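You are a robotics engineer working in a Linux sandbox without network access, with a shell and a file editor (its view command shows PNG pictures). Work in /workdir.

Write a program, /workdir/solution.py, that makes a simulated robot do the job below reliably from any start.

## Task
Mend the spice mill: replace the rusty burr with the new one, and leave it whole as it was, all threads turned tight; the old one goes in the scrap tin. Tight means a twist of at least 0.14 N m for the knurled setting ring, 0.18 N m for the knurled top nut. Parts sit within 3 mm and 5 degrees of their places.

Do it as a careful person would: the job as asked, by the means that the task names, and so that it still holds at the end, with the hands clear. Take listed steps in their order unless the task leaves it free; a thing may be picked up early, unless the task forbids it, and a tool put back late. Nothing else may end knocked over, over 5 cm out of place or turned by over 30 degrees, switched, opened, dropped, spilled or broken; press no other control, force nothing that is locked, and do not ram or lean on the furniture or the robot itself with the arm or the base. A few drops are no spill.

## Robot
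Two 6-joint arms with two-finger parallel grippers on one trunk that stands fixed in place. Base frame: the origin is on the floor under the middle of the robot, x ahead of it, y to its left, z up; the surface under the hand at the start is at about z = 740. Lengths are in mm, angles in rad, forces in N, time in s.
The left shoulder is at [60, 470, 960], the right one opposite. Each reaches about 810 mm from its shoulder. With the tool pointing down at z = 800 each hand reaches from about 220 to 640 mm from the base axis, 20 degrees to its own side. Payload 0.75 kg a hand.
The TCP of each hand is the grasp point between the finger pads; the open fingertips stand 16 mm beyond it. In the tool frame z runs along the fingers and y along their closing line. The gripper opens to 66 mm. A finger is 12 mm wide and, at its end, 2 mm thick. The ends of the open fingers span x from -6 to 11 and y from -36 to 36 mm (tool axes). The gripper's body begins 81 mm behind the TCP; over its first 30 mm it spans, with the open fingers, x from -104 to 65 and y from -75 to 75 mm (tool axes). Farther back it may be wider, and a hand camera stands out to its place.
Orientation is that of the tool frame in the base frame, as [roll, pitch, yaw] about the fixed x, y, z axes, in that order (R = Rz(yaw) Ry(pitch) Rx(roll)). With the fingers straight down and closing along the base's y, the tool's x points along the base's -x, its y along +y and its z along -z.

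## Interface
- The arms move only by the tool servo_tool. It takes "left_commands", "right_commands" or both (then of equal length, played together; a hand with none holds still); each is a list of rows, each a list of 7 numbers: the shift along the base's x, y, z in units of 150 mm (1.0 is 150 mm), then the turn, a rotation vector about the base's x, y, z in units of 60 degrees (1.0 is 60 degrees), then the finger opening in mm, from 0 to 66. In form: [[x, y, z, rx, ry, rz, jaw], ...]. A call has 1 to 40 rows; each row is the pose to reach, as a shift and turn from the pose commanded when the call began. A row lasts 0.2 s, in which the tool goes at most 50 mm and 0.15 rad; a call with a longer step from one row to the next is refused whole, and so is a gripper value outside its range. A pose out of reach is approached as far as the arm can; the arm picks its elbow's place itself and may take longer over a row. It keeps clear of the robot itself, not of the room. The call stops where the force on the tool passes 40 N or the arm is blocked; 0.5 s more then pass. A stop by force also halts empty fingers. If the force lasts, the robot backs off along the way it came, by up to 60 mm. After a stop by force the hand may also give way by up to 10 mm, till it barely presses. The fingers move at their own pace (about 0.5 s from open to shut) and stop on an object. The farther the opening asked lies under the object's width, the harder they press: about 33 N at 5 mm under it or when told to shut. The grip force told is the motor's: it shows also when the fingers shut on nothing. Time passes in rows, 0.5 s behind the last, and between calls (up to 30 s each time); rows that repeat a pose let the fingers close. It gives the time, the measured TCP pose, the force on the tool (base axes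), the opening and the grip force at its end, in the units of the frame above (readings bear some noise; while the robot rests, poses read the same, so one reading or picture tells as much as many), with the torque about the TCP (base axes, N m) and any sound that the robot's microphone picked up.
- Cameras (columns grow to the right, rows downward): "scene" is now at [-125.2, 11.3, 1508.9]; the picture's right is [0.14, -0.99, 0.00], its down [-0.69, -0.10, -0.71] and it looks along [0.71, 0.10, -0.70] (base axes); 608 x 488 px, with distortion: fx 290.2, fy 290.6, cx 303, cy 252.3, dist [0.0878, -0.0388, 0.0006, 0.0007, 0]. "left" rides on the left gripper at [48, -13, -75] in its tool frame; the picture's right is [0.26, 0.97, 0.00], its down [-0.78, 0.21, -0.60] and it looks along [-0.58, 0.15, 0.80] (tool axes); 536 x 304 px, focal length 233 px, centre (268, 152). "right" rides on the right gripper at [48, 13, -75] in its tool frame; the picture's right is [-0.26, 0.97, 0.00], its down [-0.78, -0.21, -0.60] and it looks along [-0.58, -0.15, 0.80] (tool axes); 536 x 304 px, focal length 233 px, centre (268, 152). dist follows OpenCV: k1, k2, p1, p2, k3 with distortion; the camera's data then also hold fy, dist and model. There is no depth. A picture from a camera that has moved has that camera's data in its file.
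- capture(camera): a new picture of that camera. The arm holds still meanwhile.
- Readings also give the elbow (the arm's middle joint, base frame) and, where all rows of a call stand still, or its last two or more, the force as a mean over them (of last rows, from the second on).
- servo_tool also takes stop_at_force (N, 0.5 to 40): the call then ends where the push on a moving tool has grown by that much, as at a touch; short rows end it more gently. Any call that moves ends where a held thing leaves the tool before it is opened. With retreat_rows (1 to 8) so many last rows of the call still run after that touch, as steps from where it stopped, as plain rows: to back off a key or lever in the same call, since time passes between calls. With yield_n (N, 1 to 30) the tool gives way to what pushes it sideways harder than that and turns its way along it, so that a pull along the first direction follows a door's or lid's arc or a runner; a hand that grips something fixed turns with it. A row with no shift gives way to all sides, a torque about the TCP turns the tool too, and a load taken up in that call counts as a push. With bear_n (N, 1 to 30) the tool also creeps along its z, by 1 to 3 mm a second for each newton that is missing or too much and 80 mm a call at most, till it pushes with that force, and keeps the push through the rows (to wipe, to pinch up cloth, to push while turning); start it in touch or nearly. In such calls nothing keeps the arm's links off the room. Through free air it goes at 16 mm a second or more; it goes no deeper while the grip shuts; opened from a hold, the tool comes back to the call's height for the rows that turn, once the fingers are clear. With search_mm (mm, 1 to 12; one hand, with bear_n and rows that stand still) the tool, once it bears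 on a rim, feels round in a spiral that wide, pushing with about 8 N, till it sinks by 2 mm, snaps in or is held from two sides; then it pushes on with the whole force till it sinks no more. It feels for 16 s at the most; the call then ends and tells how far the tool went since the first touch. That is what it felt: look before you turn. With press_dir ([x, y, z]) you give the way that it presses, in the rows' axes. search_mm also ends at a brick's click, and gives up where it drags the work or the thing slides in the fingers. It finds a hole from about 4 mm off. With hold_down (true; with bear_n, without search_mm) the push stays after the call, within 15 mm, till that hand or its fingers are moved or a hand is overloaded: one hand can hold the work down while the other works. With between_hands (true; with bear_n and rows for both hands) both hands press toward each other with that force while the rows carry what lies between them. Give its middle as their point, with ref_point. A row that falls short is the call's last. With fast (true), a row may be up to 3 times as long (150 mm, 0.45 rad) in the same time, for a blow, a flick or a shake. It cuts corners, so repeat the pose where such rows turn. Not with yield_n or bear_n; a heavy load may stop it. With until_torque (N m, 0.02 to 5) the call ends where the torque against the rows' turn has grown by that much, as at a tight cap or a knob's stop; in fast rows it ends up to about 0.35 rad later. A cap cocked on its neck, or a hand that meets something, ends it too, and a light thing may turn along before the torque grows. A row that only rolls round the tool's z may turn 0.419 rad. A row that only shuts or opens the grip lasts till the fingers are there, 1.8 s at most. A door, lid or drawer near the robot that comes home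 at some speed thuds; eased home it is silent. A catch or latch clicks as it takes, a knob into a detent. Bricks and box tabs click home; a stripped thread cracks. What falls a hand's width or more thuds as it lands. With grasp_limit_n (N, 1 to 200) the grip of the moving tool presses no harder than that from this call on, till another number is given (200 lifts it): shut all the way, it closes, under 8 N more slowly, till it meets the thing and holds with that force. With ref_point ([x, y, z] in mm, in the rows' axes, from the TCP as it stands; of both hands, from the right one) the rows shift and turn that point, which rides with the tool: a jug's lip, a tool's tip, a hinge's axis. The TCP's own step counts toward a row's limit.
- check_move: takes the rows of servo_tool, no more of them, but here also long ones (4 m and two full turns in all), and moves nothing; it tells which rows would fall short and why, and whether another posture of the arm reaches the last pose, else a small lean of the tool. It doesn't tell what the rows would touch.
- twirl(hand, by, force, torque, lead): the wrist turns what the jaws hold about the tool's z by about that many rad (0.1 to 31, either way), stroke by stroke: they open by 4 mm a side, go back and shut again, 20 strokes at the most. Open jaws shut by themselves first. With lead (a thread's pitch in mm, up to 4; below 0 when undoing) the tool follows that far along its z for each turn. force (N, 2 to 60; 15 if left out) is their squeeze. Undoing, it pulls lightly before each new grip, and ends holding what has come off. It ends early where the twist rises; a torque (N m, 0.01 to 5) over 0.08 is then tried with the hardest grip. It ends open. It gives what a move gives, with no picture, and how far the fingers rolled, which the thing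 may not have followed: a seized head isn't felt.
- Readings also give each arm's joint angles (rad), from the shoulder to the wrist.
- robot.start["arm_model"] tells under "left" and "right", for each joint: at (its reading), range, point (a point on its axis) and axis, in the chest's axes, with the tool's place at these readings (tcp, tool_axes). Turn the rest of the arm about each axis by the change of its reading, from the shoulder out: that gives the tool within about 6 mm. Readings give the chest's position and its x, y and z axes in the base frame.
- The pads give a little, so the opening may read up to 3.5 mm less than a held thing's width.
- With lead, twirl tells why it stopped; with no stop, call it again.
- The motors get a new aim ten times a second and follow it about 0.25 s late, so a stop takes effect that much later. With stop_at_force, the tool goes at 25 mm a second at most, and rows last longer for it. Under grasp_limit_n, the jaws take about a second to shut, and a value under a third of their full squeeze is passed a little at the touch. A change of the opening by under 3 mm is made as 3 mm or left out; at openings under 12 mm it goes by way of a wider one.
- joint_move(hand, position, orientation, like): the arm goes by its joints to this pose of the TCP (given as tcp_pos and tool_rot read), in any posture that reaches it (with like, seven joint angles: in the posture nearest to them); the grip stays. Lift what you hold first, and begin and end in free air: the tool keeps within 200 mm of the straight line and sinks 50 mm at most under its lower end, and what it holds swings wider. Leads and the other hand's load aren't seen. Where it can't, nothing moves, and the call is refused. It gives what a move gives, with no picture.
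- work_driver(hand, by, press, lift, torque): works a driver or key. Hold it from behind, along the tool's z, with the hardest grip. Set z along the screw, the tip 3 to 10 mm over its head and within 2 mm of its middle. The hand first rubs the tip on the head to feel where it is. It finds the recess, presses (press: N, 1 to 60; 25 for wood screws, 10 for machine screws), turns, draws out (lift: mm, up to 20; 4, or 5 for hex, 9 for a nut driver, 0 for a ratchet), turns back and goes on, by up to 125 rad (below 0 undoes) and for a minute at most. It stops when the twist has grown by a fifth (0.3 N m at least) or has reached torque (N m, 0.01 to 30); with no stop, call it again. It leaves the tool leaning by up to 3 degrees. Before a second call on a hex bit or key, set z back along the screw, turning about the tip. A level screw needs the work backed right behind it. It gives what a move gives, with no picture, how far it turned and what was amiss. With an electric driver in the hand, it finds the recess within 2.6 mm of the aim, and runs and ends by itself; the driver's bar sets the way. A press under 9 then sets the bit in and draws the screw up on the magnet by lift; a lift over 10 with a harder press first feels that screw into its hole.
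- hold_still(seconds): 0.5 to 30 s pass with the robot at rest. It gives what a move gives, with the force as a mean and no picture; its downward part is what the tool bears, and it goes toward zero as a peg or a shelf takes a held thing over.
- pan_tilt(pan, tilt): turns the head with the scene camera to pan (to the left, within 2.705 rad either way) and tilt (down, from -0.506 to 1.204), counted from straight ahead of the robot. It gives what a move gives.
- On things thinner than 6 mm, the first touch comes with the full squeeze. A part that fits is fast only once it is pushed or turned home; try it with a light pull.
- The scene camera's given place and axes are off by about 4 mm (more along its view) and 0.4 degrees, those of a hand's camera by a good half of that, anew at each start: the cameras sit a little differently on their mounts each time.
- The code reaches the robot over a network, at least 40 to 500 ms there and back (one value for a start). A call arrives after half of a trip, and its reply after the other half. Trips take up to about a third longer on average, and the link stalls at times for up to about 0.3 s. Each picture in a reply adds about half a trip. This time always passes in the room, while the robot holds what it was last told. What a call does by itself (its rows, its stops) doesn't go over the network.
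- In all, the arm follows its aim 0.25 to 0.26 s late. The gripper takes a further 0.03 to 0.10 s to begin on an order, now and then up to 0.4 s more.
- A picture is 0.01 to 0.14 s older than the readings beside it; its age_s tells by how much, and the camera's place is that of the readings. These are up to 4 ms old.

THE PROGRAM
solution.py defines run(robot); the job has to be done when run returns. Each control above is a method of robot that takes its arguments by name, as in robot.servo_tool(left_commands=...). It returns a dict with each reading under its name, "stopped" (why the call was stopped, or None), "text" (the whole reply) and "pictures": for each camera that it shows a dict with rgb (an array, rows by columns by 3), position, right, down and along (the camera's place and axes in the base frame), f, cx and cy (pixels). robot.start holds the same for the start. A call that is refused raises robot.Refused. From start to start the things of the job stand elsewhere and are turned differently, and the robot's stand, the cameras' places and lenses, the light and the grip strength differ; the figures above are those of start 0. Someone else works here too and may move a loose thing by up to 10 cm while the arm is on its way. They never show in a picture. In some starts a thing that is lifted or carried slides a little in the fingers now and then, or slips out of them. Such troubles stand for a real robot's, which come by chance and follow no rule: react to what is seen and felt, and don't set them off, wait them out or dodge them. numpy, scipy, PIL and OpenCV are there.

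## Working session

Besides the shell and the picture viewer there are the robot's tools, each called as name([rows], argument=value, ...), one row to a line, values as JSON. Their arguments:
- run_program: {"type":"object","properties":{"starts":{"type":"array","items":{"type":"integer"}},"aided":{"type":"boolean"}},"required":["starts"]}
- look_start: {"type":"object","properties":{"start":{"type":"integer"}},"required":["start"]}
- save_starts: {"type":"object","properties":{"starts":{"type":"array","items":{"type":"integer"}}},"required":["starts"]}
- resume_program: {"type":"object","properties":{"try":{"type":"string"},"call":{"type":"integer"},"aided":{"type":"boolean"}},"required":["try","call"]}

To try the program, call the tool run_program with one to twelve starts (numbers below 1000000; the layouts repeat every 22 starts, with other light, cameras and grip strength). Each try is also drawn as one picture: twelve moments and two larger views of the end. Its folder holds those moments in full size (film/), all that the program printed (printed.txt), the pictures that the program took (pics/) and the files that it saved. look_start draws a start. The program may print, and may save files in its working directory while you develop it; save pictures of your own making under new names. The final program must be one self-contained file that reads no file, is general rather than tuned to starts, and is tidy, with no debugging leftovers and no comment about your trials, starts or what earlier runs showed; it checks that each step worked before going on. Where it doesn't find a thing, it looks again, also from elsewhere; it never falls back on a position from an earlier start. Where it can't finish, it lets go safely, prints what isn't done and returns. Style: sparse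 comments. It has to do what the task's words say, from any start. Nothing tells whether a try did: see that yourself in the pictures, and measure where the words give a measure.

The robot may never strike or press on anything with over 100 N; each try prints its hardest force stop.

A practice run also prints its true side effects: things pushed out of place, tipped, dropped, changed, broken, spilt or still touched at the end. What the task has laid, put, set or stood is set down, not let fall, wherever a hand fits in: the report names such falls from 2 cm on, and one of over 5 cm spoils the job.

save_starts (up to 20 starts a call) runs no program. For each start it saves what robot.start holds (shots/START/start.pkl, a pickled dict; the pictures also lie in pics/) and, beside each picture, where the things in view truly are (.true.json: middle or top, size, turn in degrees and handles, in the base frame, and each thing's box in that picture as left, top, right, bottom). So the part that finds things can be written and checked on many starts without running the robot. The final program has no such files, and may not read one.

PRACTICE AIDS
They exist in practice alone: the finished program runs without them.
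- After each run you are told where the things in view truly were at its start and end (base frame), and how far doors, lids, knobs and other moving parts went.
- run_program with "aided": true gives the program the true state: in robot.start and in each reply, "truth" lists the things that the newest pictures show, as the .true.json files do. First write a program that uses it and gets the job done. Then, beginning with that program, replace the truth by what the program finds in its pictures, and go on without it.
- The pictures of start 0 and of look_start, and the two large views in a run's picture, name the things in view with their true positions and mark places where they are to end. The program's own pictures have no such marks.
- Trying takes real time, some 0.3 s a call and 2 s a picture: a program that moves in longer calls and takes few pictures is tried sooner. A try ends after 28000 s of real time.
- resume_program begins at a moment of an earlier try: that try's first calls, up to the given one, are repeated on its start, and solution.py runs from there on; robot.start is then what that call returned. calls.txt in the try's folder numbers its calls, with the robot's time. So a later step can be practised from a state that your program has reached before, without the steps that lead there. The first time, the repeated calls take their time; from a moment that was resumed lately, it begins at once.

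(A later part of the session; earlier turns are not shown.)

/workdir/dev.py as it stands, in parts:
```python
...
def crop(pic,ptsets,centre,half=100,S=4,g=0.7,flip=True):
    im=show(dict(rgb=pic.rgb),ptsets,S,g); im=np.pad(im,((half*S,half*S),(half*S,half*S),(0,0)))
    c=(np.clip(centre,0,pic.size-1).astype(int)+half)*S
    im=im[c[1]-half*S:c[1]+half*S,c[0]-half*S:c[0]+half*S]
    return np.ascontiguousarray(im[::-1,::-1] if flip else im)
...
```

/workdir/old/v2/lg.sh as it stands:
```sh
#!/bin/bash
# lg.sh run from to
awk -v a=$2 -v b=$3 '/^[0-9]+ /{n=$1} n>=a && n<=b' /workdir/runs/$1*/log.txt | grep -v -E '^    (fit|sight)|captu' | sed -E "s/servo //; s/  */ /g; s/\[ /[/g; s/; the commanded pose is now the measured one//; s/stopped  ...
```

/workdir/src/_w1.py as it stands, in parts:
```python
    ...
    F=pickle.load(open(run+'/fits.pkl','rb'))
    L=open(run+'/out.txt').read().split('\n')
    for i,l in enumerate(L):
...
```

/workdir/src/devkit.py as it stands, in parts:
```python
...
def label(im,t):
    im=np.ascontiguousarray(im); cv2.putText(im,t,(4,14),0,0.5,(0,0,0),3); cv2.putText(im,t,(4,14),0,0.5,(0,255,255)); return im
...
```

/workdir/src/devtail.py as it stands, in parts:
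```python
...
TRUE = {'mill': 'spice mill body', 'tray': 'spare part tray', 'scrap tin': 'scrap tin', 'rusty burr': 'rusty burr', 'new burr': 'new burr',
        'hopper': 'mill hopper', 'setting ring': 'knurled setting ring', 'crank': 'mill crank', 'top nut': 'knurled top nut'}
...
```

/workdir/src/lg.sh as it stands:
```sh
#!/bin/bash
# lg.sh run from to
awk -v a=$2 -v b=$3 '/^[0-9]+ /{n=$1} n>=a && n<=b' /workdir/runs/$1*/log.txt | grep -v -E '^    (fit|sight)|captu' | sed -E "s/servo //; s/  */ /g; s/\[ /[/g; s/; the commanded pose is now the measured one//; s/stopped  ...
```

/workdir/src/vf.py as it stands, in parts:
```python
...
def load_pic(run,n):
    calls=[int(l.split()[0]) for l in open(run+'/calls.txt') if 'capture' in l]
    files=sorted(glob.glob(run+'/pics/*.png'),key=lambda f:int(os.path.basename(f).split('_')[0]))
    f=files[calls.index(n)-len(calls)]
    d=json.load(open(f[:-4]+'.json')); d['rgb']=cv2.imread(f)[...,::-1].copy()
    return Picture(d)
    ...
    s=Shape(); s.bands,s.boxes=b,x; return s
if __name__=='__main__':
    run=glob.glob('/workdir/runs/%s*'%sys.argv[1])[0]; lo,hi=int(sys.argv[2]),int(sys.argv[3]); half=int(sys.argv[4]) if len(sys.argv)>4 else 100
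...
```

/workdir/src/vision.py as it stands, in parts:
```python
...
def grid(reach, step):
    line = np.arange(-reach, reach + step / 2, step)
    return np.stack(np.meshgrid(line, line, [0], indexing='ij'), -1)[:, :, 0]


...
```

run_program(starts=[36,44,47,50], aided=true)

```text
start 36: the program ran to its end; ended at 1844 s after 964 calls; force stops 1, the hardest at 58 N; side effects: none; picture: runs/047_start36/film.png
truly, at the start (base frame, mm): spice mill body middle [455.0, 67.0, 826.0], turned -147.0 degrees; new burr middle [397.0, -139.0, 761.0], turned -56.0 degrees; mill hopper middle [455.0, 67.0, 850.0], turned -147.0 degrees; mill crank middle [489.0, 88.0, 907.0], turned -147.0 degrees; knurled setting ring middle [455.0, 67.0, 884.0], turned -147.0 degrees; knurled top nut middle [455.0, 67.0, 910.0], turned -147.0 degrees; rusty burr middle [455.0, 67.0, 827.0], turned -147.0 degrees; scrap tin top [617.0, -221.0, 744.0], turned -89.0 degrees; spare part tray middle [397.0, -139.0, 746.0], turned -56.0 degrees
truly, at the end (base frame, mm): spice mill body middle [455.0, 67.0, 826.0], turned -147.0 degrees; new burr middle [299.0, 18.0, 757.0], turned 15.0 degrees; mill hopper middle [321.0, 69.0, 785.0], turned -113.0 degrees; mill crank middle [374.0, 327.0, 756.0], turned 114.0 degrees; knurled setting ring middle [512.0, 234.0, 746.0], turned 31.0 degrees; knurled top nut middle [658.0, 157.0, 755.0], turned 95.0 degrees; rusty burr middle [622.0, -218.0, 761.0], turned -133.0 degrees; scrap tin top [617.0, -221.0, 744.0], turned -89.0 degrees; spare part tray middle [397.0, -140.0, 746.0], turned -57.0 degrees
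truly, parts that move: napkin drawer slides from 0 (shut) to 296 (open) mm: 0 at the start, 0 to 0 on the way, 0 at the end
#489 829s PRINT lab top nut Trouble('the hand cannot get at the top nut')
#501 851s PRINT lab top nut Trouble('the hand cannot get at the top nut')
#513 873s PRINT lab top nut Trouble('the hand cannot get at the top nut')
#513 873s LAB FAILED top nut TRUE#513 [658.0, 157.0] foot 738.0 yaw 95.0 tilt 36
#666 1212s PRINT lab crank Trouble('the left arm was stopped (stopped in row 3 (left hand): the force on the tool passed its limit at 58 N (the readings are from after the stop); the commanded pose is
#740 1342s PRINT lab new burr Trouble('the hand cannot get at the new burr')
#752 1367s PRINT lab new burr Trouble('the hand cannot get at the new burr')
#764 1391s PRINT lab new burr Trouble('the hand cannot get at the new burr')
#764 1391s LAB FAILED new burr TRUE#764 [304.0, 21.0] foot 740.0 yaw 17.0 tilt 0
#937 1737s PRINT lab hopper Trouble('the hand cannot get at the hopper')
#950 1779s PRINT lab hopper Trouble('the hand cannot get at the hopper')
#962 1820s PRINT lab hopper Trouble('the hand cannot get at the hopper')
#962 1820s LAB FAILED hopper TRUE#962 [321.0, 69.0] foot 707.0 yaw -113.0 tilt 71

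start 44: the program ran to its end; ended at 2969 s after 1545 calls; force stops 2, the hardest at 49 N; side effects: none; picture: runs/047_start44/film.png
truly, at the start (base frame, mm): spice mill body middle [511.0, 243.0, 826.0], turned -152.0 degrees; new burr middle [437.0, -10.0, 761.0], turned -116.0 degrees; mill hopper middle [512.0, 243.0, 850.0], turned -152.0 degrees; mill crank middle [547.0, 261.0, 907.0], turned -152.0 degrees; knurled setting ring middle [512.0, 243.0, 884.0], turned -152.0 degrees; knurled top nut middle [512.0, 243.0, 910.0], turned -152.0 degrees; rusty burr middle [512.0, 243.0, 827.0], turned -152.0 degrees; scrap tin top [614.0, -81.0, 744.0], turned -111.0 degrees; spare part tray middle [437.0, -10.0, 746.0], turned -116.0 degrees
truly, at the end (base frame, mm): spice mill body middle [511.0, 244.0, 826.0], turned -152.0 degrees; new burr middle [381.0, 116.0, 757.0], turned -21.0 degrees; mill hopper middle [578.0, 410.0, 768.0], turned 123.0 degrees; mill crank middle [351.0, 252.0, 754.0], turned 142.0 degrees; knurled setting ring middle [472.0, 422.0, 746.0], turned 15.0 degrees; knurled top nut middle [323.0, 23.0, 749.0], turned 137.0 degrees; rusty burr middle [617.0, -79.0, 761.0], turned -158.0 degrees; scrap tin top [614.0, -81.0, 744.0], turned -111.0 degrees; small yellow t-shirt middle [563.0, 600.0, 763.0], its own corners (two of the hem, then the upper outer ends) [[565.0, 521.0, 742.0], [568.0, 578.0, 741.0], [656.0, 625.0, 741.0], [479.0, 533.0, 746.0]], the middle of its top edge [569.0, 690.0, 742.0], 22% lying open; spice mill leaflet middle [767.0, 236.0, 873.0], turned -90.0 degrees
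#464 870s PRINT Trying to put the rusty burr in the scrap tin: the robot refused a call (it found no way there; nothing moved).
#466 872s PRINT Trying to put the rusty burr in the scrap tin: the robot refused a call (it found no way there; nothing moved).
#469 876s PRINT Trying to put the rusty burr in the scrap tin: the left arm was stopped (stopped in row 4 (left hand): the force on the tool passed its limit at 49 N (the readings are from after the s
#471 878s PRINT Trying to put the rusty burr in the scrap tin: the robot refused a call (it found no way there; nothing moved).
#473 881s PRINT Trying to put the rusty burr in the scrap tin: the left arm was stopped (stopped in row 4 (left hand): the force on the tool passed its limit at 40 N (the readings are from after the s
#761 1400s PRINT lab top nut Trouble('the top nut lies badly')
#927 1716s PRINT lab top nut Trouble('the top nut lies badly')
#1087 2015s PRINT lab top nut Trouble('the top nut lies badly')
#1087 2015s LAB FAILED top nut TRUE#1087 [323.0, 23.0] foot 740.0 yaw 137.0 tilt 0
#1319 2458s LAB BAD crank tries 1 165
#1378 2548s PRINT lab new burr Trouble('the fingers missed the new burr')

start 47: the program ran to its end; ended at 2108 s after 1241 calls; force stops 0; side effects: sm burr was dropped, not set down; sm crank was dropped, not set down; picture: runs/047_start47/film.png
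truly, at the start (base frame, mm): spice mill body middle [456.0, 102.0, 826.0], turned -109.0 degrees; new burr middle [439.0, -86.0, 761.0], turned -94.0 degrees; mill hopper middle [457.0, 102.0, 850.0], turned -109.0 degrees; mill crank middle [470.0, 140.0, 907.0], turned -109.0 degrees; knurled setting ring middle [457.0, 102.0, 884.0], turned -109.0 degrees; knurled top nut middle [457.0, 102.0, 910.0], turned -109.0 degrees; rusty burr middle [457.0, 102.0, 827.0], turned -109.0 degrees; scrap tin top [685.0, -142.0, 744.0], turned -79.0 degrees; spare part tray middle [439.0, -86.0, 746.0], turned -94.0 degrees
truly, at the end (base frame, mm): spice mill body middle [456.0, 102.0, 826.0], turned -109.0 degrees; new burr middle [323.0, 18.0, 757.0], turned -165.0 degrees; mill hopper middle [555.0, 245.0, 768.0], turned 127.0 degrees; mill crank middle [390.0, 423.0, 756.0], turned 99.0 degrees; knurled setting ring middle [350.0, 247.0, 746.0], turned 51.0 degrees; knurled top nut middle [446.0, 309.0, 749.0], turned 24.0 degrees; rusty burr middle [686.0, -137.0, 761.0], turned 94.0 degrees; scrap tin top [685.0, -142.0, 744.0], turned -79.0 degrees; spice mill leaflet middle [807.0, 181.0, 873.0], turned -88.0 degrees; small yellow t-shirt middle [614.0, 493.0, 770.0], its own corners (two of the hem, then the upper outer ends) [[612.0, 422.0, 742.0], [613.0, 477.0, 741.0], [705.0, 520.0, 741.0], [530.0, 432.0, 745.0]], the middle of its top edge [618.0, 584.0, 742.0], 21% lying open; spare part tray middle [439.0, -86.0, 746.0], turned -93.0 degrees; scrap tin middle [685.0, -142.0, 755.0], turned -79.0 degrees

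start 50: the program ran to its end; ended at 2604 s after 1302 calls; force stops 0; side effects: sm burr old was dropped, not set down; sm burr was dropped, not set down; sm nut was dropped, not set down; sm crank was dropped, not set down; picture: runs/047_start50/film.png
truly, at the start (base frame, mm): spice mill body middle [501.0, 172.0, 826.0], turned -133.0 degrees; new burr middle [481.0, -91.0, 761.0], turned -63.0 degrees; mill hopper middle [501.0, 172.0, 850.0], turned -133.0 degrees; mill crank middle [528.0, 201.0, 907.0], turned -133.0 degrees; knurled setting ring middle [501.0, 172.0, 884.0], turned -133.0 degrees; knurled top nut middle [501.0, 172.0, 910.0], turned -133.0 degrees; rusty burr middle [501.0, 172.0, 827.0], turned -133.0 degrees; scrap tin top [655.0, -135.0, 744.0], turned -90.0 degrees; spare part tray middle [481.0, -91.0, 746.0], turned -63.0 degrees
truly, at the end (base frame, mm): spice mill body middle [501.0, 172.0, 826.0], turned -133.0 degrees; new burr middle [332.0, -59.0, 755.0], turned -51.0 degrees; mill hopper middle [634.0, 307.0, 785.0], turned 156.0 degrees; mill crank middle [401.0, 345.0, 748.0], turned 163.0 degrees; knurled setting ring middle [319.0, 163.0, 746.0], turned 43.0 degrees; knurled top nut middle [312.0, 260.0, 749.0], turned -151.0 degrees; rusty burr middle [660.0, -132.0, 761.0], turned 142.0 degrees; scrap tin top [655.0, -135.0, 744.0], turned -90.0 degrees; spice mill leaflet middle [799.0, 172.0, 873.0], turned -84.0 degrees; small yellow t-shirt middle [615.0, 538.0, 772.0], its own corners (two of the hem, then the upper outer ends) [[615.0, 467.0, 742.0], [613.0, 528.0, 741.0], [706.0, 570.0, 741.0], [530.0, 481.0, 746.0]], the middle of its top edge [617.0, 633.0, 742.0], 21% lying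 open
#895 1592s PRINT lab crank Trouble('the crank left the fingers')
#958 1726s PRINT lab crank Trouble('the crank left the fingers')
#986 1798s PRINT lab crank Trouble('the crank left the fingers')
#1030 1911s LAB BAD crank tries 3 176
#1194 2236s PRINT lab new burr Trouble('the robot refused a call (row 22 steps farther than a row can; nothing moved)')
#1197 2240s PRINT lab new burr Trouble('the robot refused a call (row 26 steps farther than a row can; nothing moved)')
#1199 2242s PRINT lab new burr Trouble('the robot refused a call (row 26 steps farther than a row can; nothing moved)')
#1199 2242s LAB FAILED new burr TRUE#1184 [344.0, -49.0] foot 721.0 yaw -64.0 tilt 111
#1257 2404s PRINT lab hopper Trouble('the hand cannot get at the hopper')
#1277 2488s PRINT lab hopper Trouble('the hand cannot get at the hopper')
#1297 2573s PRINT lab hopper Trouble('the hand cannot get at the hopper')
#1297 2573s LAB FAILED hopper TRUE#1297 [634.0, 307.0] foot 725.0 yaw 156.0 tilt 71
```

```bash
cd /workdir/src; ./lg.sh 047_start44 425 476 190 | cut -c1-170; echo; ./lg.sh 047_start44 590 930 200 | grep -E 'FOUND|LAB'
```

```text
 * #425 796s LAB OK rusty burr tries 1 1
 * #426 796s spot rusty burr [345.0 125.0 740.0] yaw -50.4
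427 801.5 l 10 p [343.1 125.7 981.1] j6 0.00 F [-1.8 1.7 -2.7] Tz -0.03 o 20.2
428 804.0 l 9 p [343.4 125.5 803.2] j6 0.01 F [0.4 -0.2 0.3] Tz 0.0 o 20.2
 * #429 804s grip rusty burr shift [0.06 0.71 0.14] turn [0.22 0.94 -0. ] now [344.2 125.6 762.8] yaw -41.4 tilt 0.7 TRUE#429 [353.0, 125.0] foot 762.0 yaw -143.0 tilt 0
430 806.6 l 6 p [343.3 125.4 781. ] j6 0.01 F [-1.7 1.8 4.3] Tz 0.02 o 20.2
431 808.1 l 3 p [343.7 125. 780.9] j6 0.01 F [-2.6 3.4 10.5] Tz -0.06 o 20.2
432 809.6 l 2 p [342.8 125.7 781.2] j6 0.00 F [-0.1 0.3 -1.3] Tz 0.0 o 39.3
433 811.1 l 3 p [343.9 124.5 816.3] j6 0.01 F [0.9 0. -2.3] Tz -0.03 o 39.3
434 812.6 l 3 p [332.9 138.3 816.9] j6 0.01 F [1.9 -1.7 -2. ] Tz -0.02 o 66.0
 * #435 813s located rusty burr [344.1 125.7 740.0] yaw -41.5 TRUE#435 [353.0, 125.0] foot 740.0 yaw -143.0 tilt 0 
 * #435 813s == step 8 put the rusty burr in the scrap tin wall 1348
436 815.1 l 6 p [332.1 138.7 960.9] j6 0.02 F [-0.3 -0.5 -1.4] Tz 0.01 o 66.0
437 818.3 l 12 p [338.7 538.6 1053. ] j6 0.02 F [-1. -0.8 -1. ] Tz 0.02 o 66.0
438 819.8 pan_t l 0 {'pan': 0.05, 'tilt': 0.85} p [338.9 538.7 1053.2] j6 0.02 F [-0.1 -0.6 -0.9] Tz 0.04 o 66.0
 * #439 820s scene scrap tin [607.0 -82.0 740.0] yaw -112.7 TRUE#439 [614.0, -81.0] foot 0 yaw -111.0 tilt None
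440 826.2 r 9 p [485.3 -166.5 959.7] j6 -0.03 F [-2.6 -0.7 -0.4] Tz -0.03 o 66.0
441 827.6 r 3 p [486.5 -166.7 919. ] j6 -0.03 F [0.5 -0.1 0.7] Tz -0.02 o 66.0
443 830.5 r 5 p [559.6 -116.3 844.5] j6 0.01 F [-3.4 -2.4 -0.2] Tz -0.06 o 66.0
 * #444 830s located scrap tin [609.8 -81.1 740.0] yaw -111.6 TRUE#444 [614.0, -81.0] foot 740.0 yaw -111.0 tilt 0 
445 833.3 r 6 p [558. -117.5 957.1] j6 0.00 F [1.3 -0.1 -1.7] Tz 0.05 o 66.0
446 835.9 r 9 p [296.3 33.1 965.4] j6 -0.02 F [-1.3 -3.4 -1.6] Tz -0.01 o 66.0
448 838.4 r 6 p [338.6 107.8 814.8] j6 -0.01 F [-2.9 -5.8 1. ] Tz 0.0 o 66.0
 * #449 838s NOT sighted rusty burr like -0.02
450 841.1 r 7 p [333.7 109.3 814.5] j6 -0.72 F [2.5 5.6 -0.8] Tz 0.04 o 66.0
 * #451 841s NOT sighted rusty burr like 0.02
452 844.0 r 7 p [333.4 107.8 955.6] j6 -0.72 F [-1.7 -2.9 -0.4] Tz 0.01 o 66.0
453 848.1 r 17 p [338.6 -398.3 1053.9] j6 -0.01 F [0.2 0.9 -0.8] Tz 0.0 o 66.0
454 849.4 pan_t l 0 {'pan': 0.05, 'tilt': 0.85} p [340. 539.7 1054.5] j6 0.02 F [-0.4 -0.6 -0.8] Tz 0.01 o 66.0
456 854.5 l 18 p [430.4 128.8 960.5] j6 -1.15 F [-2.5 2.5 -0.5] Tz 0.01 o 66.0
457 856.4 l 6 p [431.1 128.1 859.5] j6 -1.15 F [0.1 0.2 0.7] Tz -0.01 o 66.0
459 859.3 l 7 p [429.3 129.9 855.9] j6 1.15 F [-1.4 1.1 0.5] Tz -0.06 o 66.0
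460 860.6 l 3 p [393.1 91.6 855.9] j6 1.16 F [-0.5 0.4 -0.1] Tz 0.0 o 66.0
 * #461 861s recognise 0.60 rusty burr hint [428. 96.] [438.9 95.7 740.0] yaw 0.0 TRUE#461 [448.0, 94.0] foot 740.0 yaw -140.0 tilt 0
 * #461 861s FOUND search rusty burr [438.9 95.7 740.0] yaw 0.0 TRUE#461 [448.0, 94.0] foot 740.0 yaw -140.0 tilt 0
462 868.1 r 14 p [380.3 9.9 965.4] j6 -0.01 F [-3.1 -5. -1.7] Tz -0.02 o 66.0
464 869.6 r 6 p [386.6 20.4 942.4] j6 -0.01 F [-0.3 -0.5 0.4] Tz 0.01 o 66.0 right hand out of reach, approached as far as the arm can: row 1 (row 1: the arm would meet t
 * #464 870s > right hand out of reach, approached as far as the arm can: row 1 (row 1: the arm would meet the other arm; short by 8.0 mm and 0.0 rad)
 * #464 870s PRINT Trying to put the rusty burr in the scrap tin: the robot refused a call (it found no way there; nothing moved).
 reply = getattr(self.robot, name)(**arguments)
Refused: it found no way there; nothing moved

The above exception was the direct cause of the following exception:

 pic = self.view(arm, thing, survey.place, *view, distance)
 like=self.reading('joint angles').tolist())
 * #464 870s == step 8 put the rusty burr in the scrap tin wall 1406
465 870.9 l 1 p [394.5 90.7 858.6] j6 1.16 F [1.1 -1. -0.6] Tz -0.01 o 66.0
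466 871.8 l 5 p [394.3 90.9 858.7] j6 1.16 F [-0.1 0.5 -0.6] Tz 0.0 o 66.0 left hand out of reach, approached as far as the arm can: row 1 (row 1: the arm would meet the 
 * #466 872s > left hand out of reach, approached as far as the arm can: row 1 (row 1: the arm would meet the other arm; short by 33.0 mm and 0.017 rad)
 * #466 872s PRINT Trying to put the rusty burr in the scrap tin: the robot refused a call (it found no way there; nothing moved).
 reply = getattr(self.robot, name)(**arguments)
Refused: it found no way there; nothing moved

The above exception was the direct cause of the following exception:

 like=self.reading('joint angles').tolist())
 * #466 872s == step 8 put the rusty burr in the scrap tin wall 1408
467 873.5 l 3 p [397.2 87.7 766.3] j6 1.16 F [-1.2 0.6 4.7] Tz -0.03 o 65.8
468 874.9 l 8 p [411. 70.5 763.9] j6 1.16 F [-0.5 0.8 5.4] Tz -0.01 o 65.9  STOP4: the force on the tool passed its limit at 49 N (the readings are from after the stop)
 * #468 875s > STOP4: the force on the tool passed its limit at 49 N (the readings are from after the stop)
469 875.8 anchor p [411. 70.5 764.2] j6 1.16 F [-0.3 1.6 1.2] Tz 0.01 o 65.9 
 * #469 876s PRINT Trying to put the rusty burr in the scrap tin: the left arm was stopped (STOP4: the force on the tool passed its limit at 49 N (the readings are from a
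 * #469 876s == step 8 put the rusty burr in the scrap tin wall 1413
470 876.8 l 1 p [411. 70.4 764.4] j6 1.16 F [-1.1 1.3 0.4] Tz 0.03 o 65.9 
471 878.2 l 8 p [411. 70.4 833.4] j6 1.16 F [-0.1 0.1 -0.9] Tz -0.01 o 66.0 left hand out of reach, approached as far as the arm can: row 3 (row 3: the arm would meet the
 * #471 878s > left hand out of reach, approached as far as the arm can: row 3 (row 3: the arm would meet the other arm; short by 15.0 mm and 0.0 rad)
 * #471 878s PRINT Trying to put the rusty burr in the scrap tin: the robot refused a call (it found no way there; nothing moved).
 reply = getattr(self.robot, name)(**arguments)
Refused: it found no way there; nothing moved

The above exception was the direct cause of the following exception:

 like=self.reading('joint angles').tolist())
 * #471 878s == step 8 put the rusty burr in the scrap tin wall 1416
472 880.2 l 4 p [417.9 63.1 763.9] j6 1.16 F [-0.6 -0.5 3.4] Tz 0.01 o 65.8  STOP4: the force on the tool passed its limit at 40 N (the readings are from after the stop)
 * #472 880s > STOP4: the force on the tool passed its limit at 40 N (the readings are from after the stop)
473 881.2 anchor p [417.4 63.3 764. ] j6 1.16 F [-0.4 0.4 -0.4] Tz -0.03 o 66.0 
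 * #473 881s PRINT Trying to put the rusty burr in the scrap tin: the left arm was stopped (STOP4: the force on the tool passed its limit at 40 N (the readings are from a
 * #473 881s == step 8 put the rusty burr in the scrap tin wall 1419
474 882.2 l 1 p [416.9 63.4 764.2] j6 1.16 F [-0.9 0.9 0.4] Tz 0.02 o 66.0 
475 883.6 l 8 p [414.2 67.3 818.8] j6 1.17 F [1.9 -0.9 -7.9] Tz 0.03 o 66.0 left hand out of reach, approached as far as the arm can: row 3 (row 3: the arm would meet the
 * #475 884s > left hand out of reach, approached as far as the arm can: row 3 (row 3: the arm would meet the other arm; short by 17.0 mm and 0.0 rad)
476 884.6 anchor p [413.4 67.9 819.1] j6 1.17 F [-1. 0.9 0.3] Tz -0.01 o 66.0 

 * #615 1122s FOUND search top nut* [583.3 444.5 740.0] yaw -82.3 TRUE#615 [589.0, 445.0] foot 737.0 yaw -178.0 tilt 90
 * #620 1130s FOUND shift left top nut* take [584. 443. 764.] [-0.08 0.62 -0.78] side 0.00 put [332. 42. 757.] [-0.4 -0.4 -0.83] tilt 17
 * #653 1193s FOUND search top nut* [331.4 36.0 740.0] yaw 154.3 TRUE#653 [344.0, 37.0] foot 740.0 yaw -174.0 tilt 0
 * #658 1203s FOUND shift left top nut* take [328. 38. 763.] [0.2 -0.1 -0.98] side 0.00 put [590. 441. 762.] [-0. -0.78 -0.62] tilt 26
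 * #687 1258s FOUND search top nut** [589.0 462.6 740.0] yaw 0.0 TRUE#687 [595.0, 469.0] foot 740.0 yaw 86.0 tilt 180
 * #692 1267s FOUND shift left top nut** take [586. 468. 761.] [0.39 -0.67 -0.63] side 0.00 put [327. 42. 760.] [-0.4 -0.4 -0.83] tilt 95
 * #724 1333s FOUND search top nut* [321.6 43.1 740.0] yaw -159.5 TRUE#724 [330.0, 43.0] foot 736.0 yaw 138.0 tilt 90
 * #729 1343s FOUND shift left top nut* take [318. 42. 763.] [0.21 0.08 -0.98] side 0.00 put [590. 441. 762.] [-0. -0.78 -0.62] tilt 26
 * #761 1400s FOUND search top nut* [579.7 445.5 740.0] yaw 169.7 TRUE#761 [588.0, 451.0] foot 740.0 yaw -170.0 tilt 0
 * #768 1411s FOUND shift left top nut* take [577. 447. 763.] [0.7 -0.22 -0.68] side -0.13 put [332. 42. 756.] [-0.4 -0.4 -0.83] tilt 9
 * #792 1463s FOUND search top nut* [573.2 446.4 740.0] yaw -144.0 TRUE#792 [584.0, 452.0] foot 740.0 yaw -167.0 tilt 0
 * #797 1471s FOUND shift left top nut* take [570. 444. 763.] [0.59 0.43 -0.68] side 0.00 put [332. 42. 756.] [-0.4 -0.4 -0.83] tilt 9
 * #823 1518s FOUND search top nut** [565.7 443.0 740.0] yaw 0.0 TRUE#823 [579.0, 451.0] foot 740.0 yaw -165.0 tilt 0
 * #828 1528s FOUND shift left top nut** take [563. 449. 761.] [0.3 -0.72 -0.63] side 0.00 put [327. 42. 760.] [-0.4 -0.4 -0.83] tilt 95
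 * #859 1592s FOUND search top nut* [324.5 27.8 740.0] yaw 154.3 TRUE#859 [343.0, 38.0] foot 738.0 yaw -44.0 tilt 90
 * #864 1602s FOUND shift left top nut* take [326. 27. 765.] [0.33 -0.16 -0.93] side 0.00 put [590. 444. 760.] [-0. -0.56 -0.83] tilt 34
 * #896 1663s FOUND search top nut* [574.6 439.9 740.0] yaw -97.8 TRUE#896 [585.0, 444.0] foot 740.0 yaw 18.0 tilt 180
 * #901 1671s FOUND shift left top nut* take [575. 440. 765.] [0.07 0.49 -0.87] side 0.00 put [331. 41. 759.] [-0.4 -0.4 -0.83] tilt 26
 * #927 1716s FOUND search top nut* [566.4 408.7 740.0] yaw -97.8 TRUE#927 [575.0, 418.0] foot 740.0 yaw -30.0 tilt 180
```

```bash
cd /workdir/src; ./lg.sh 047_start36 640 667 170; ./lg.sh 047_start36 668 741 200 | grep '\*' | cut -c1-170; echo; ./lg.sh 047_start50 1183 1197 170
```

```text
640 1156.1 l 12 p [338.9 538.6 1051.7] j6 -0.09 F [-1. -0.3 -1.6] Tz 0.03 o 66.0
641 1157.6 pan_t l 0 {'pan': 0.05, 'tilt': 0.85} p [339. 538.6 1052. ] j6 -0.09 F [-0.9 -1.1 -0.4] Tz 0.02 o 66.0
 * #643 1158s FOUND shift left crank* take [343. 566. 762.] [-0.04 -0.48 -0.88] side 0.00 put [366. 311. 772.] [-0.78 0. -0.62] tilt 0
644 1162.4 l 14 p [345.8 591.8 959.5] j6 0.68 F [-2.4 -1.9 0.5] Tz -0.04 o 45.0
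645 1164.6 l 8 p [347.6 593.5 812.1] j6 0.50 F [1. -0.7 1.5] Tz -0.22 o 45.0
647 1167.2 l 7 p [351.2 581.2 779.7] j6 0.47 F [-6.7 -3.8 26.1] Tz 0.85 o 45.0
648 1168.7 l 4 p [348.3 594.5 813.1] j6 0.51 F [-0.7 -0.1 -1. ] Tz 0.0 o 45.0
649 1170.6 l 6 p [349.9 594.6 959.7] j6 0.68 F [-0.7 -0.3 -2.1] Tz -0.02 o 45.0
650 1173.9 l 13 p [339.4 540. 1052.6] j6 -0.08 F [0.9 0. -1.2] Tz 0.02 o 45.0
651 1175.0 pan_t l 0 {'pan': 0.05, 'tilt': 0.85} p [339.5 540. 1052.9] j6 -0.08 F [0.3 0.6 -1.6] Tz 0.01 o 45.0
653 1178.8 l 13 p [362.7 545. 858.9] j6 -1.29 F [0.1 -0.1 0.8] Tz 0.01 o 66.0
655 1181.1 l 7 p [361.9 545. 858. ] j6 1.10 F [1.1 -0.1 0.9] Tz -0.07 o 66.0
656 1182.4 l 3 p [369.9 496. 857.7] j6 1.11 F [0.1 -0.3 -1. ] Tz 0.03 o 66.0
 * #657 1182s recognise 0.72 crank* hint [386. 525.] [380.8 548.2 740.0] yaw 84.8 TRUE#657 [375.0, 546.0] foot 740.0 yaw -6.0 tilt 90
 * #657 1182s FOUND search crank* [380.8 548.2 740.0] yaw 84.8 TRUE#657 [375.0, 546.0] foot 740.0 yaw -6.0 tilt 90
658 1200.1 l 5 p [370.1 495.5 959.7] j6 1.12 F [-0.6 0.3 -1.4] Tz 0.0 o 66.0
659 1203.1 l 12 p [339.3 538.6 1051.1] j6 -0.08 F [1.2 -0.8 -1.9] Tz 0.04 o 66.0
660 1204.6 pan_t l 0 {'pan': 0.05, 'tilt': 0.85} p [339.4 538.7 1051.5] j6 -0.08 F [-0.2 -0.8 -0.6] Tz 0.04 o 66.0
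 * #662 1205s FOUND shift left crank* take [343. 565. 764.] [-0.07 -0.81 -0.58] side 0.00 put [368. 311. 770.] [-0.43 0. -0.9 ] tilt 0
663 1207.4 l 7 p [339. 539.6 1053.1] j6 -2.57 F [-0.5 -0.8 -2.1] Tz 0.01 o 66.0
664 1210.5 l 11 p [350.8 598.8 978.2] j6 -2.53 F [-11.6 -20.2 27.8] Tz 1.66 o 45.0
665 1211.6 l 9 p [351.3 598.7 977.9] j6 -2.52 F [-0.1 -1.3 0.7] Tz -0.02 o 45.0  STOP3: the force on the tool passed its limit at 58 N (the readings are from after the st
 * #665 1212s > STOP3: the force on the tool passed its limit at 58 N (the readings are from after the stop)
666 1212.5 anchor p [351.3 598.7 977.9] j6 -2.52 F [0.9 0. -0.4] Tz 0.01 o 45.0 
 * #666 1212s PRINT lab crank Trouble('the left arm was stopped (STOP3: the force on the tool passed its limit at 58 N (the readings are from after the stop))')
 job.recover(); job.pick(arm, part); arm.look()
667 1213.7 l 2 p [351.3 598.8 978. ] j6 -2.52 F [0.6 0.1 -1.1] Tz -0.01 o 64.0 
 * #673 1221s FOUND shift left crank* take [342. 560. 766.] [-0.04 -0.48 -0.88] side 0.00 put [394. 329. 769.] [-0.48 -0.48 -0.73] tilt 9
 * #705 1278s recognise 0.81 crank hint [353. 351.] [334.2 382.7 740.0] yaw 135.0 TRUE#705 [354.0, 353.0] foot 740.0 yaw 136.0 tilt 0
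 * #705 1278s FOUND search crank [334.2 382.7 740.0] yaw 135.0 TRUE#705 [354.0, 353.0] foot 740.0 yaw 136.0 tilt 0
 * #711 1300s located crank [334.1 381.9 740.0] yaw 136.9 TRUE#711 [354.0, 353.0] foot 740.0 yaw 136.0 tilt 0 
 * #719 1311s LAB OK crank tries 2 0
 * #720 1311s spot crank [368.6 355.0 740.0] yaw 131.3
 * #723 1316s grip crank shift [-0.9 0.63 -0.68] turn [0.21 3.75 0.18] now [370.8 354.9 764.2] yaw 131.3 tilt 3.9 TRUE#723 [387.0, 323.0] foot 763.0 yaw 129.0 tilt 1
 * #728 1322s located crank [370.4 355.9 740.0] yaw 130.9 TRUE#728 [386.0, 324.0] foot 740.0 yaw 130.0 tilt 0 
 * #740 1342s recognise 0.59 new burr hint [315. 30.] [318.4 21.1 740.0] yaw 0.0 TRUE#740 [304.0, 21.0] foot 740.0 yaw 17.0 tilt 0
 * #740 1342s FOUND search new burr [318.4 21.1 740.0] yaw 0.0 TRUE#740 [304.0, 21.0] foot 740.0 yaw 17.0 tilt 0
 * #740 1342s PRINT lab new burr Trouble('the hand cannot get at the new burr')

1183 2219.2 l 9 p [389.8 -17.4 809. ] j6 1.31 F [0.3 -1. 0.3] Tz -0.02 o 43.1
 * #1184 2219s NOT sighted new burr like 0.32
1185 2222.2 l 8 p [368.4 -30.4 766.9] j6 1.30 F [0.9 -1.1 0.3] Tz -0.06 o 43.1
1186 2223.4 l 3 p [364.2 -31. 756.6] j6 1.30 F [-0.7 1.1 0.1] Tz 0.0 o 43.1
1187 2224.8 l 3 p [364.9 -33.4 761. ] j6 1.30 F [2.1 -1.5 -2.3] Tz -0.05 o 43.1
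1188 2226.1 l 3 p [366.3 -34.4 761.9] j6 1.30 F [2.3 -2.6 -0.6] Tz 0.02 o 43.1
1189 2227.4 l 3 p [364.3 -32.5 760.8] j6 1.30 F [-2.1 2.4 -0.9] Tz 0.01 o 43.1
1190 2228.8 l 2 p [364.3 -32. 763. ] j6 1.30 F [-2.6 2.1 0.5] Tz -0.02 o 0.0
1191 2230.1 l 2 p [364. -31.1 763.1] j6 1.30 F [-1. 1.8 0.4] Tz 0.0 o 42.8
1192 2231.9 l 5 p [390.4 -15.9 806.9] j6 1.32 F [0.1 0.3 -1.4] Tz 0.01 o 42.8
1193 2234.0 l 7 p [391.3 -13.3 956.1] j6 1.58 F [-2.1 3.9 -0.3] Tz -0.01 o 42.8
1194 2235.9 l 5 p [387.8 -11.5 930.4] j6 0.03 F [0.7 -0.9 -1.1] Tz -0.02 o 42.8
 * #1194 2236s PRINT lab new burr Trouble('the robot refused a call (row 22 steps farther than a row can; nothing moved)')
 reply = getattr(self.robot, name)(**arguments)
Refused: row 22 steps farther than a row can; nothing moved

The above exception was the direct cause of the following exception:

 job.recover(); job.pick(arm, part); arm.look()
 _, T, member = pick_best(self.sightings(thing), 0.42, 0.34, thing)
 for finding in findings:
 for place in self.hints(thing):
 yield from patches(self.hide_known(next(self.head_pictures()), thing), *patch, near)
 reply = self.link.call('servo_tool', **{f'{self.side}_commands': rows}, **options)
1195 2237.5 l 2 p [388.3 -11.9 930.1] j6 0.02 F [-0.4 0.9 -1.9] Tz 0.01 o 61.7
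1196 2238.9 l 3 p [386.8 -12.5 973.7] j6 0.03 F [-0.9 0.5 -0.2] Tz -0.01 o 61.7
1197 2239.8 r 1 p [334.1 -400.2 1052.1] j6 -0.00 F [-0.6 0.2 -1.5] Tz -0.02 o 66.0
 * #1197 2240s PRINT lab new burr Trouble('the robot refused a call (row 26 steps farther than a row can; nothing moved)')
 reply = getattr(self.robot, name)(**arguments)
Refused: row 26 steps farther than a row can; nothing moved

The above exception was the direct cause of the following exception:

 job.recover(); job.pick(arm, part); arm.look()
 reply = self.link.call('servo_tool', **{f'{self.side}_commands': rows}, **options)
```

```bash
cd /workdir/src; cat > _q6.py <<'EOF'
from vf import *
import re
def recs(run,names):
    run='/workdir/runs/'+run; caps=[int(l.split()[0]) for l in open(run+'/calls.txt') if 'capture' in l]
    for l in open(run+'/out.txt'):
        m=re.match(r'#(\d+) \S+ recognise (\S+) (.*?) hint \[(.*?)\] \[(\S+) (\S+) .*TRUE#\d+ \[(\S+), (\S+)\].*tilt (\d+)',l)
        if m and m[3].strip('*') in names:
            n=int(m[1]); i=caps.index(n)
            yield run,caps[i-1:i+1],m
if __name__=='__main__':
    ims=[]
    for r in sys.argv[4:]:
      for run,ns,m in recs(r,sys.argv[1].split(',')):
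        if np.hypot(float(m[5])-float(m[7]),float(m[6])-float(m[8]))>70: continue
        for n in ns:
            p=load_pic(run,n); p0=p.camera
            ims.append(label(crop(p,[],np.array([268.,140]),int(sys.argv[2]),int(sys.argv[3]),flip=False),'%s %s %s t%s'%(n,m[2],m[3][-6:],m[9])))
    grid(ims,8 if int(sys.argv[2])*int(sys.argv[3])<=100 else 6)
EOF
python _q6.py "top nut" 50 2 047_start44 047_start50; ./lg.sh 047_start50 830 1031 200 | grep -E 'FOUND|LAB|PRINT|located' | cut -c1-170; ./lg.sh 047_start44 1230 1380 200 | grep -E 'FOUND|LAB|PRINT' | cut -c1-170
```

```text
 * #858 1531s FOUND search top nut [497.5 408.5 740.0] yaw 0.0 TRUE#858 [505.0, 407.0] foot 740.0 yaw -169.0 tilt 0
 * #863 1538s located top nut [496.1 408.3 740.0] yaw 0.0 TRUE#863 [505.0, 407.0] foot 740.0 yaw -169.0 tilt 0 
 * #870 1548s LAB OK top nut tries 1 1
 * #880 1570s located top nut [305.6 258.3 740.0] yaw 18.2 TRUE#880 [312.0, 260.0] foot 740.0 yaw -151.0 tilt 0 
 * #887 1580s located crank [390.8 327.7 740.0] yaw -100.0 TRUE#887 [404.0, 366.0] foot 740.0 yaw -100.0 tilt 0 
 * #895 1592s PRINT lab crank Trouble('the crank left the fingers')
 * #907 1613s FOUND search crank [388.7 295.5 740.0] yaw -97.8 TRUE#907 [400.0, 335.0] foot 740.0 yaw -99.0 tilt 0
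 * #912 1635s located crank [387.9 297.3 740.0] yaw -98.6 TRUE#912 [400.0, 335.0] foot 740.0 yaw -99.0 tilt 0 
 * #922 1650s LAB OK crank tries 2 1
 * #928 1659s LAB dropped crank [432.0, 345.0, 756.0] 0
 * #940 1677s FOUND search crank [459.4 325.1 740.0] yaw -32.2 TRUE#940 [432.0, 345.0] foot 740.0 yaw -34.0 tilt 0
 * #945 1701s FOUND shift left crank take [456. 327. 758.] [-0. 0. -1.] side 0.00 put [348. 510. 758.] [0. 0. -1.] tilt 0
 * #958 1726s PRINT lab crank Trouble('the crank left the fingers')
 * #968 1742s FOUND search crank** [362.6 413.9 740.0] yaw 158.1 TRUE#968 [369.0, 412.0] foot 740.0 yaw -114.0 tilt 90
 * #973 1763s FOUND shift left crank** take [368. 454. 766.] [0.56 -0.23 -0.8 ] side 0.00 put [420. 594. 767.] [-0.68 0. -0.73] tilt 0
 * #986 1798s PRINT lab crank Trouble('the crank left the fingers')
 * #1014 1871s FOUND search crank [481.4 527.8 740.0] yaw -159.5 TRUE#1014 [530.0, 536.0] foot 718.0 yaw -170.0 tilt 164
 * #1019 1896s located crank [491.0 531.8 740.0] yaw -167.6 TRUE#1019 [530.0, 536.0] foot 718.0 yaw -170.0 tilt 164 
 * #1030 1911s LAB BAD crank tries 3 176
 * #1251 2317s LAB OK crank tries 1 1
 * #1257 2326s LAB dropped crank [374.0, 245.0, 748.0] 165
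 * #1269 2347s FOUND search crank [405.5 232.1 740.0] yaw 7.7 TRUE#1269 [374.0, 245.0] foot 718.0 yaw -3.0 tilt 165
 * #1274 2369s FOUND shift left crank take [400. 231. 757.] [0.15 0.02 -0.99] side 0.00 put [540. 400. 757.] [-0.15 0. -0.99] tilt 0
 * #1305 2425s FOUND search crank [534.9 400.8 740.0] yaw -174.9 TRUE#1305 [584.0, 414.0] foot 718.0 yaw 178.0 tilt 165
 * #1319 2458s LAB BAD crank tries 1 165
 * #1342 2490s LAB OK new burr tries 1 1
 * #1348 2499s LAB dropped new burr [637.0, 419.0, 757.0] 0
 * #1360 2518s FOUND search new burr [626.8 401.2 740.0] yaw 0.0 TRUE#1360 [637.0, 419.0] foot 740.0 yaw 37.0 tilt 0
 * #1378 2548s PRINT lab new burr Trouble('the fingers missed the new burr')
```

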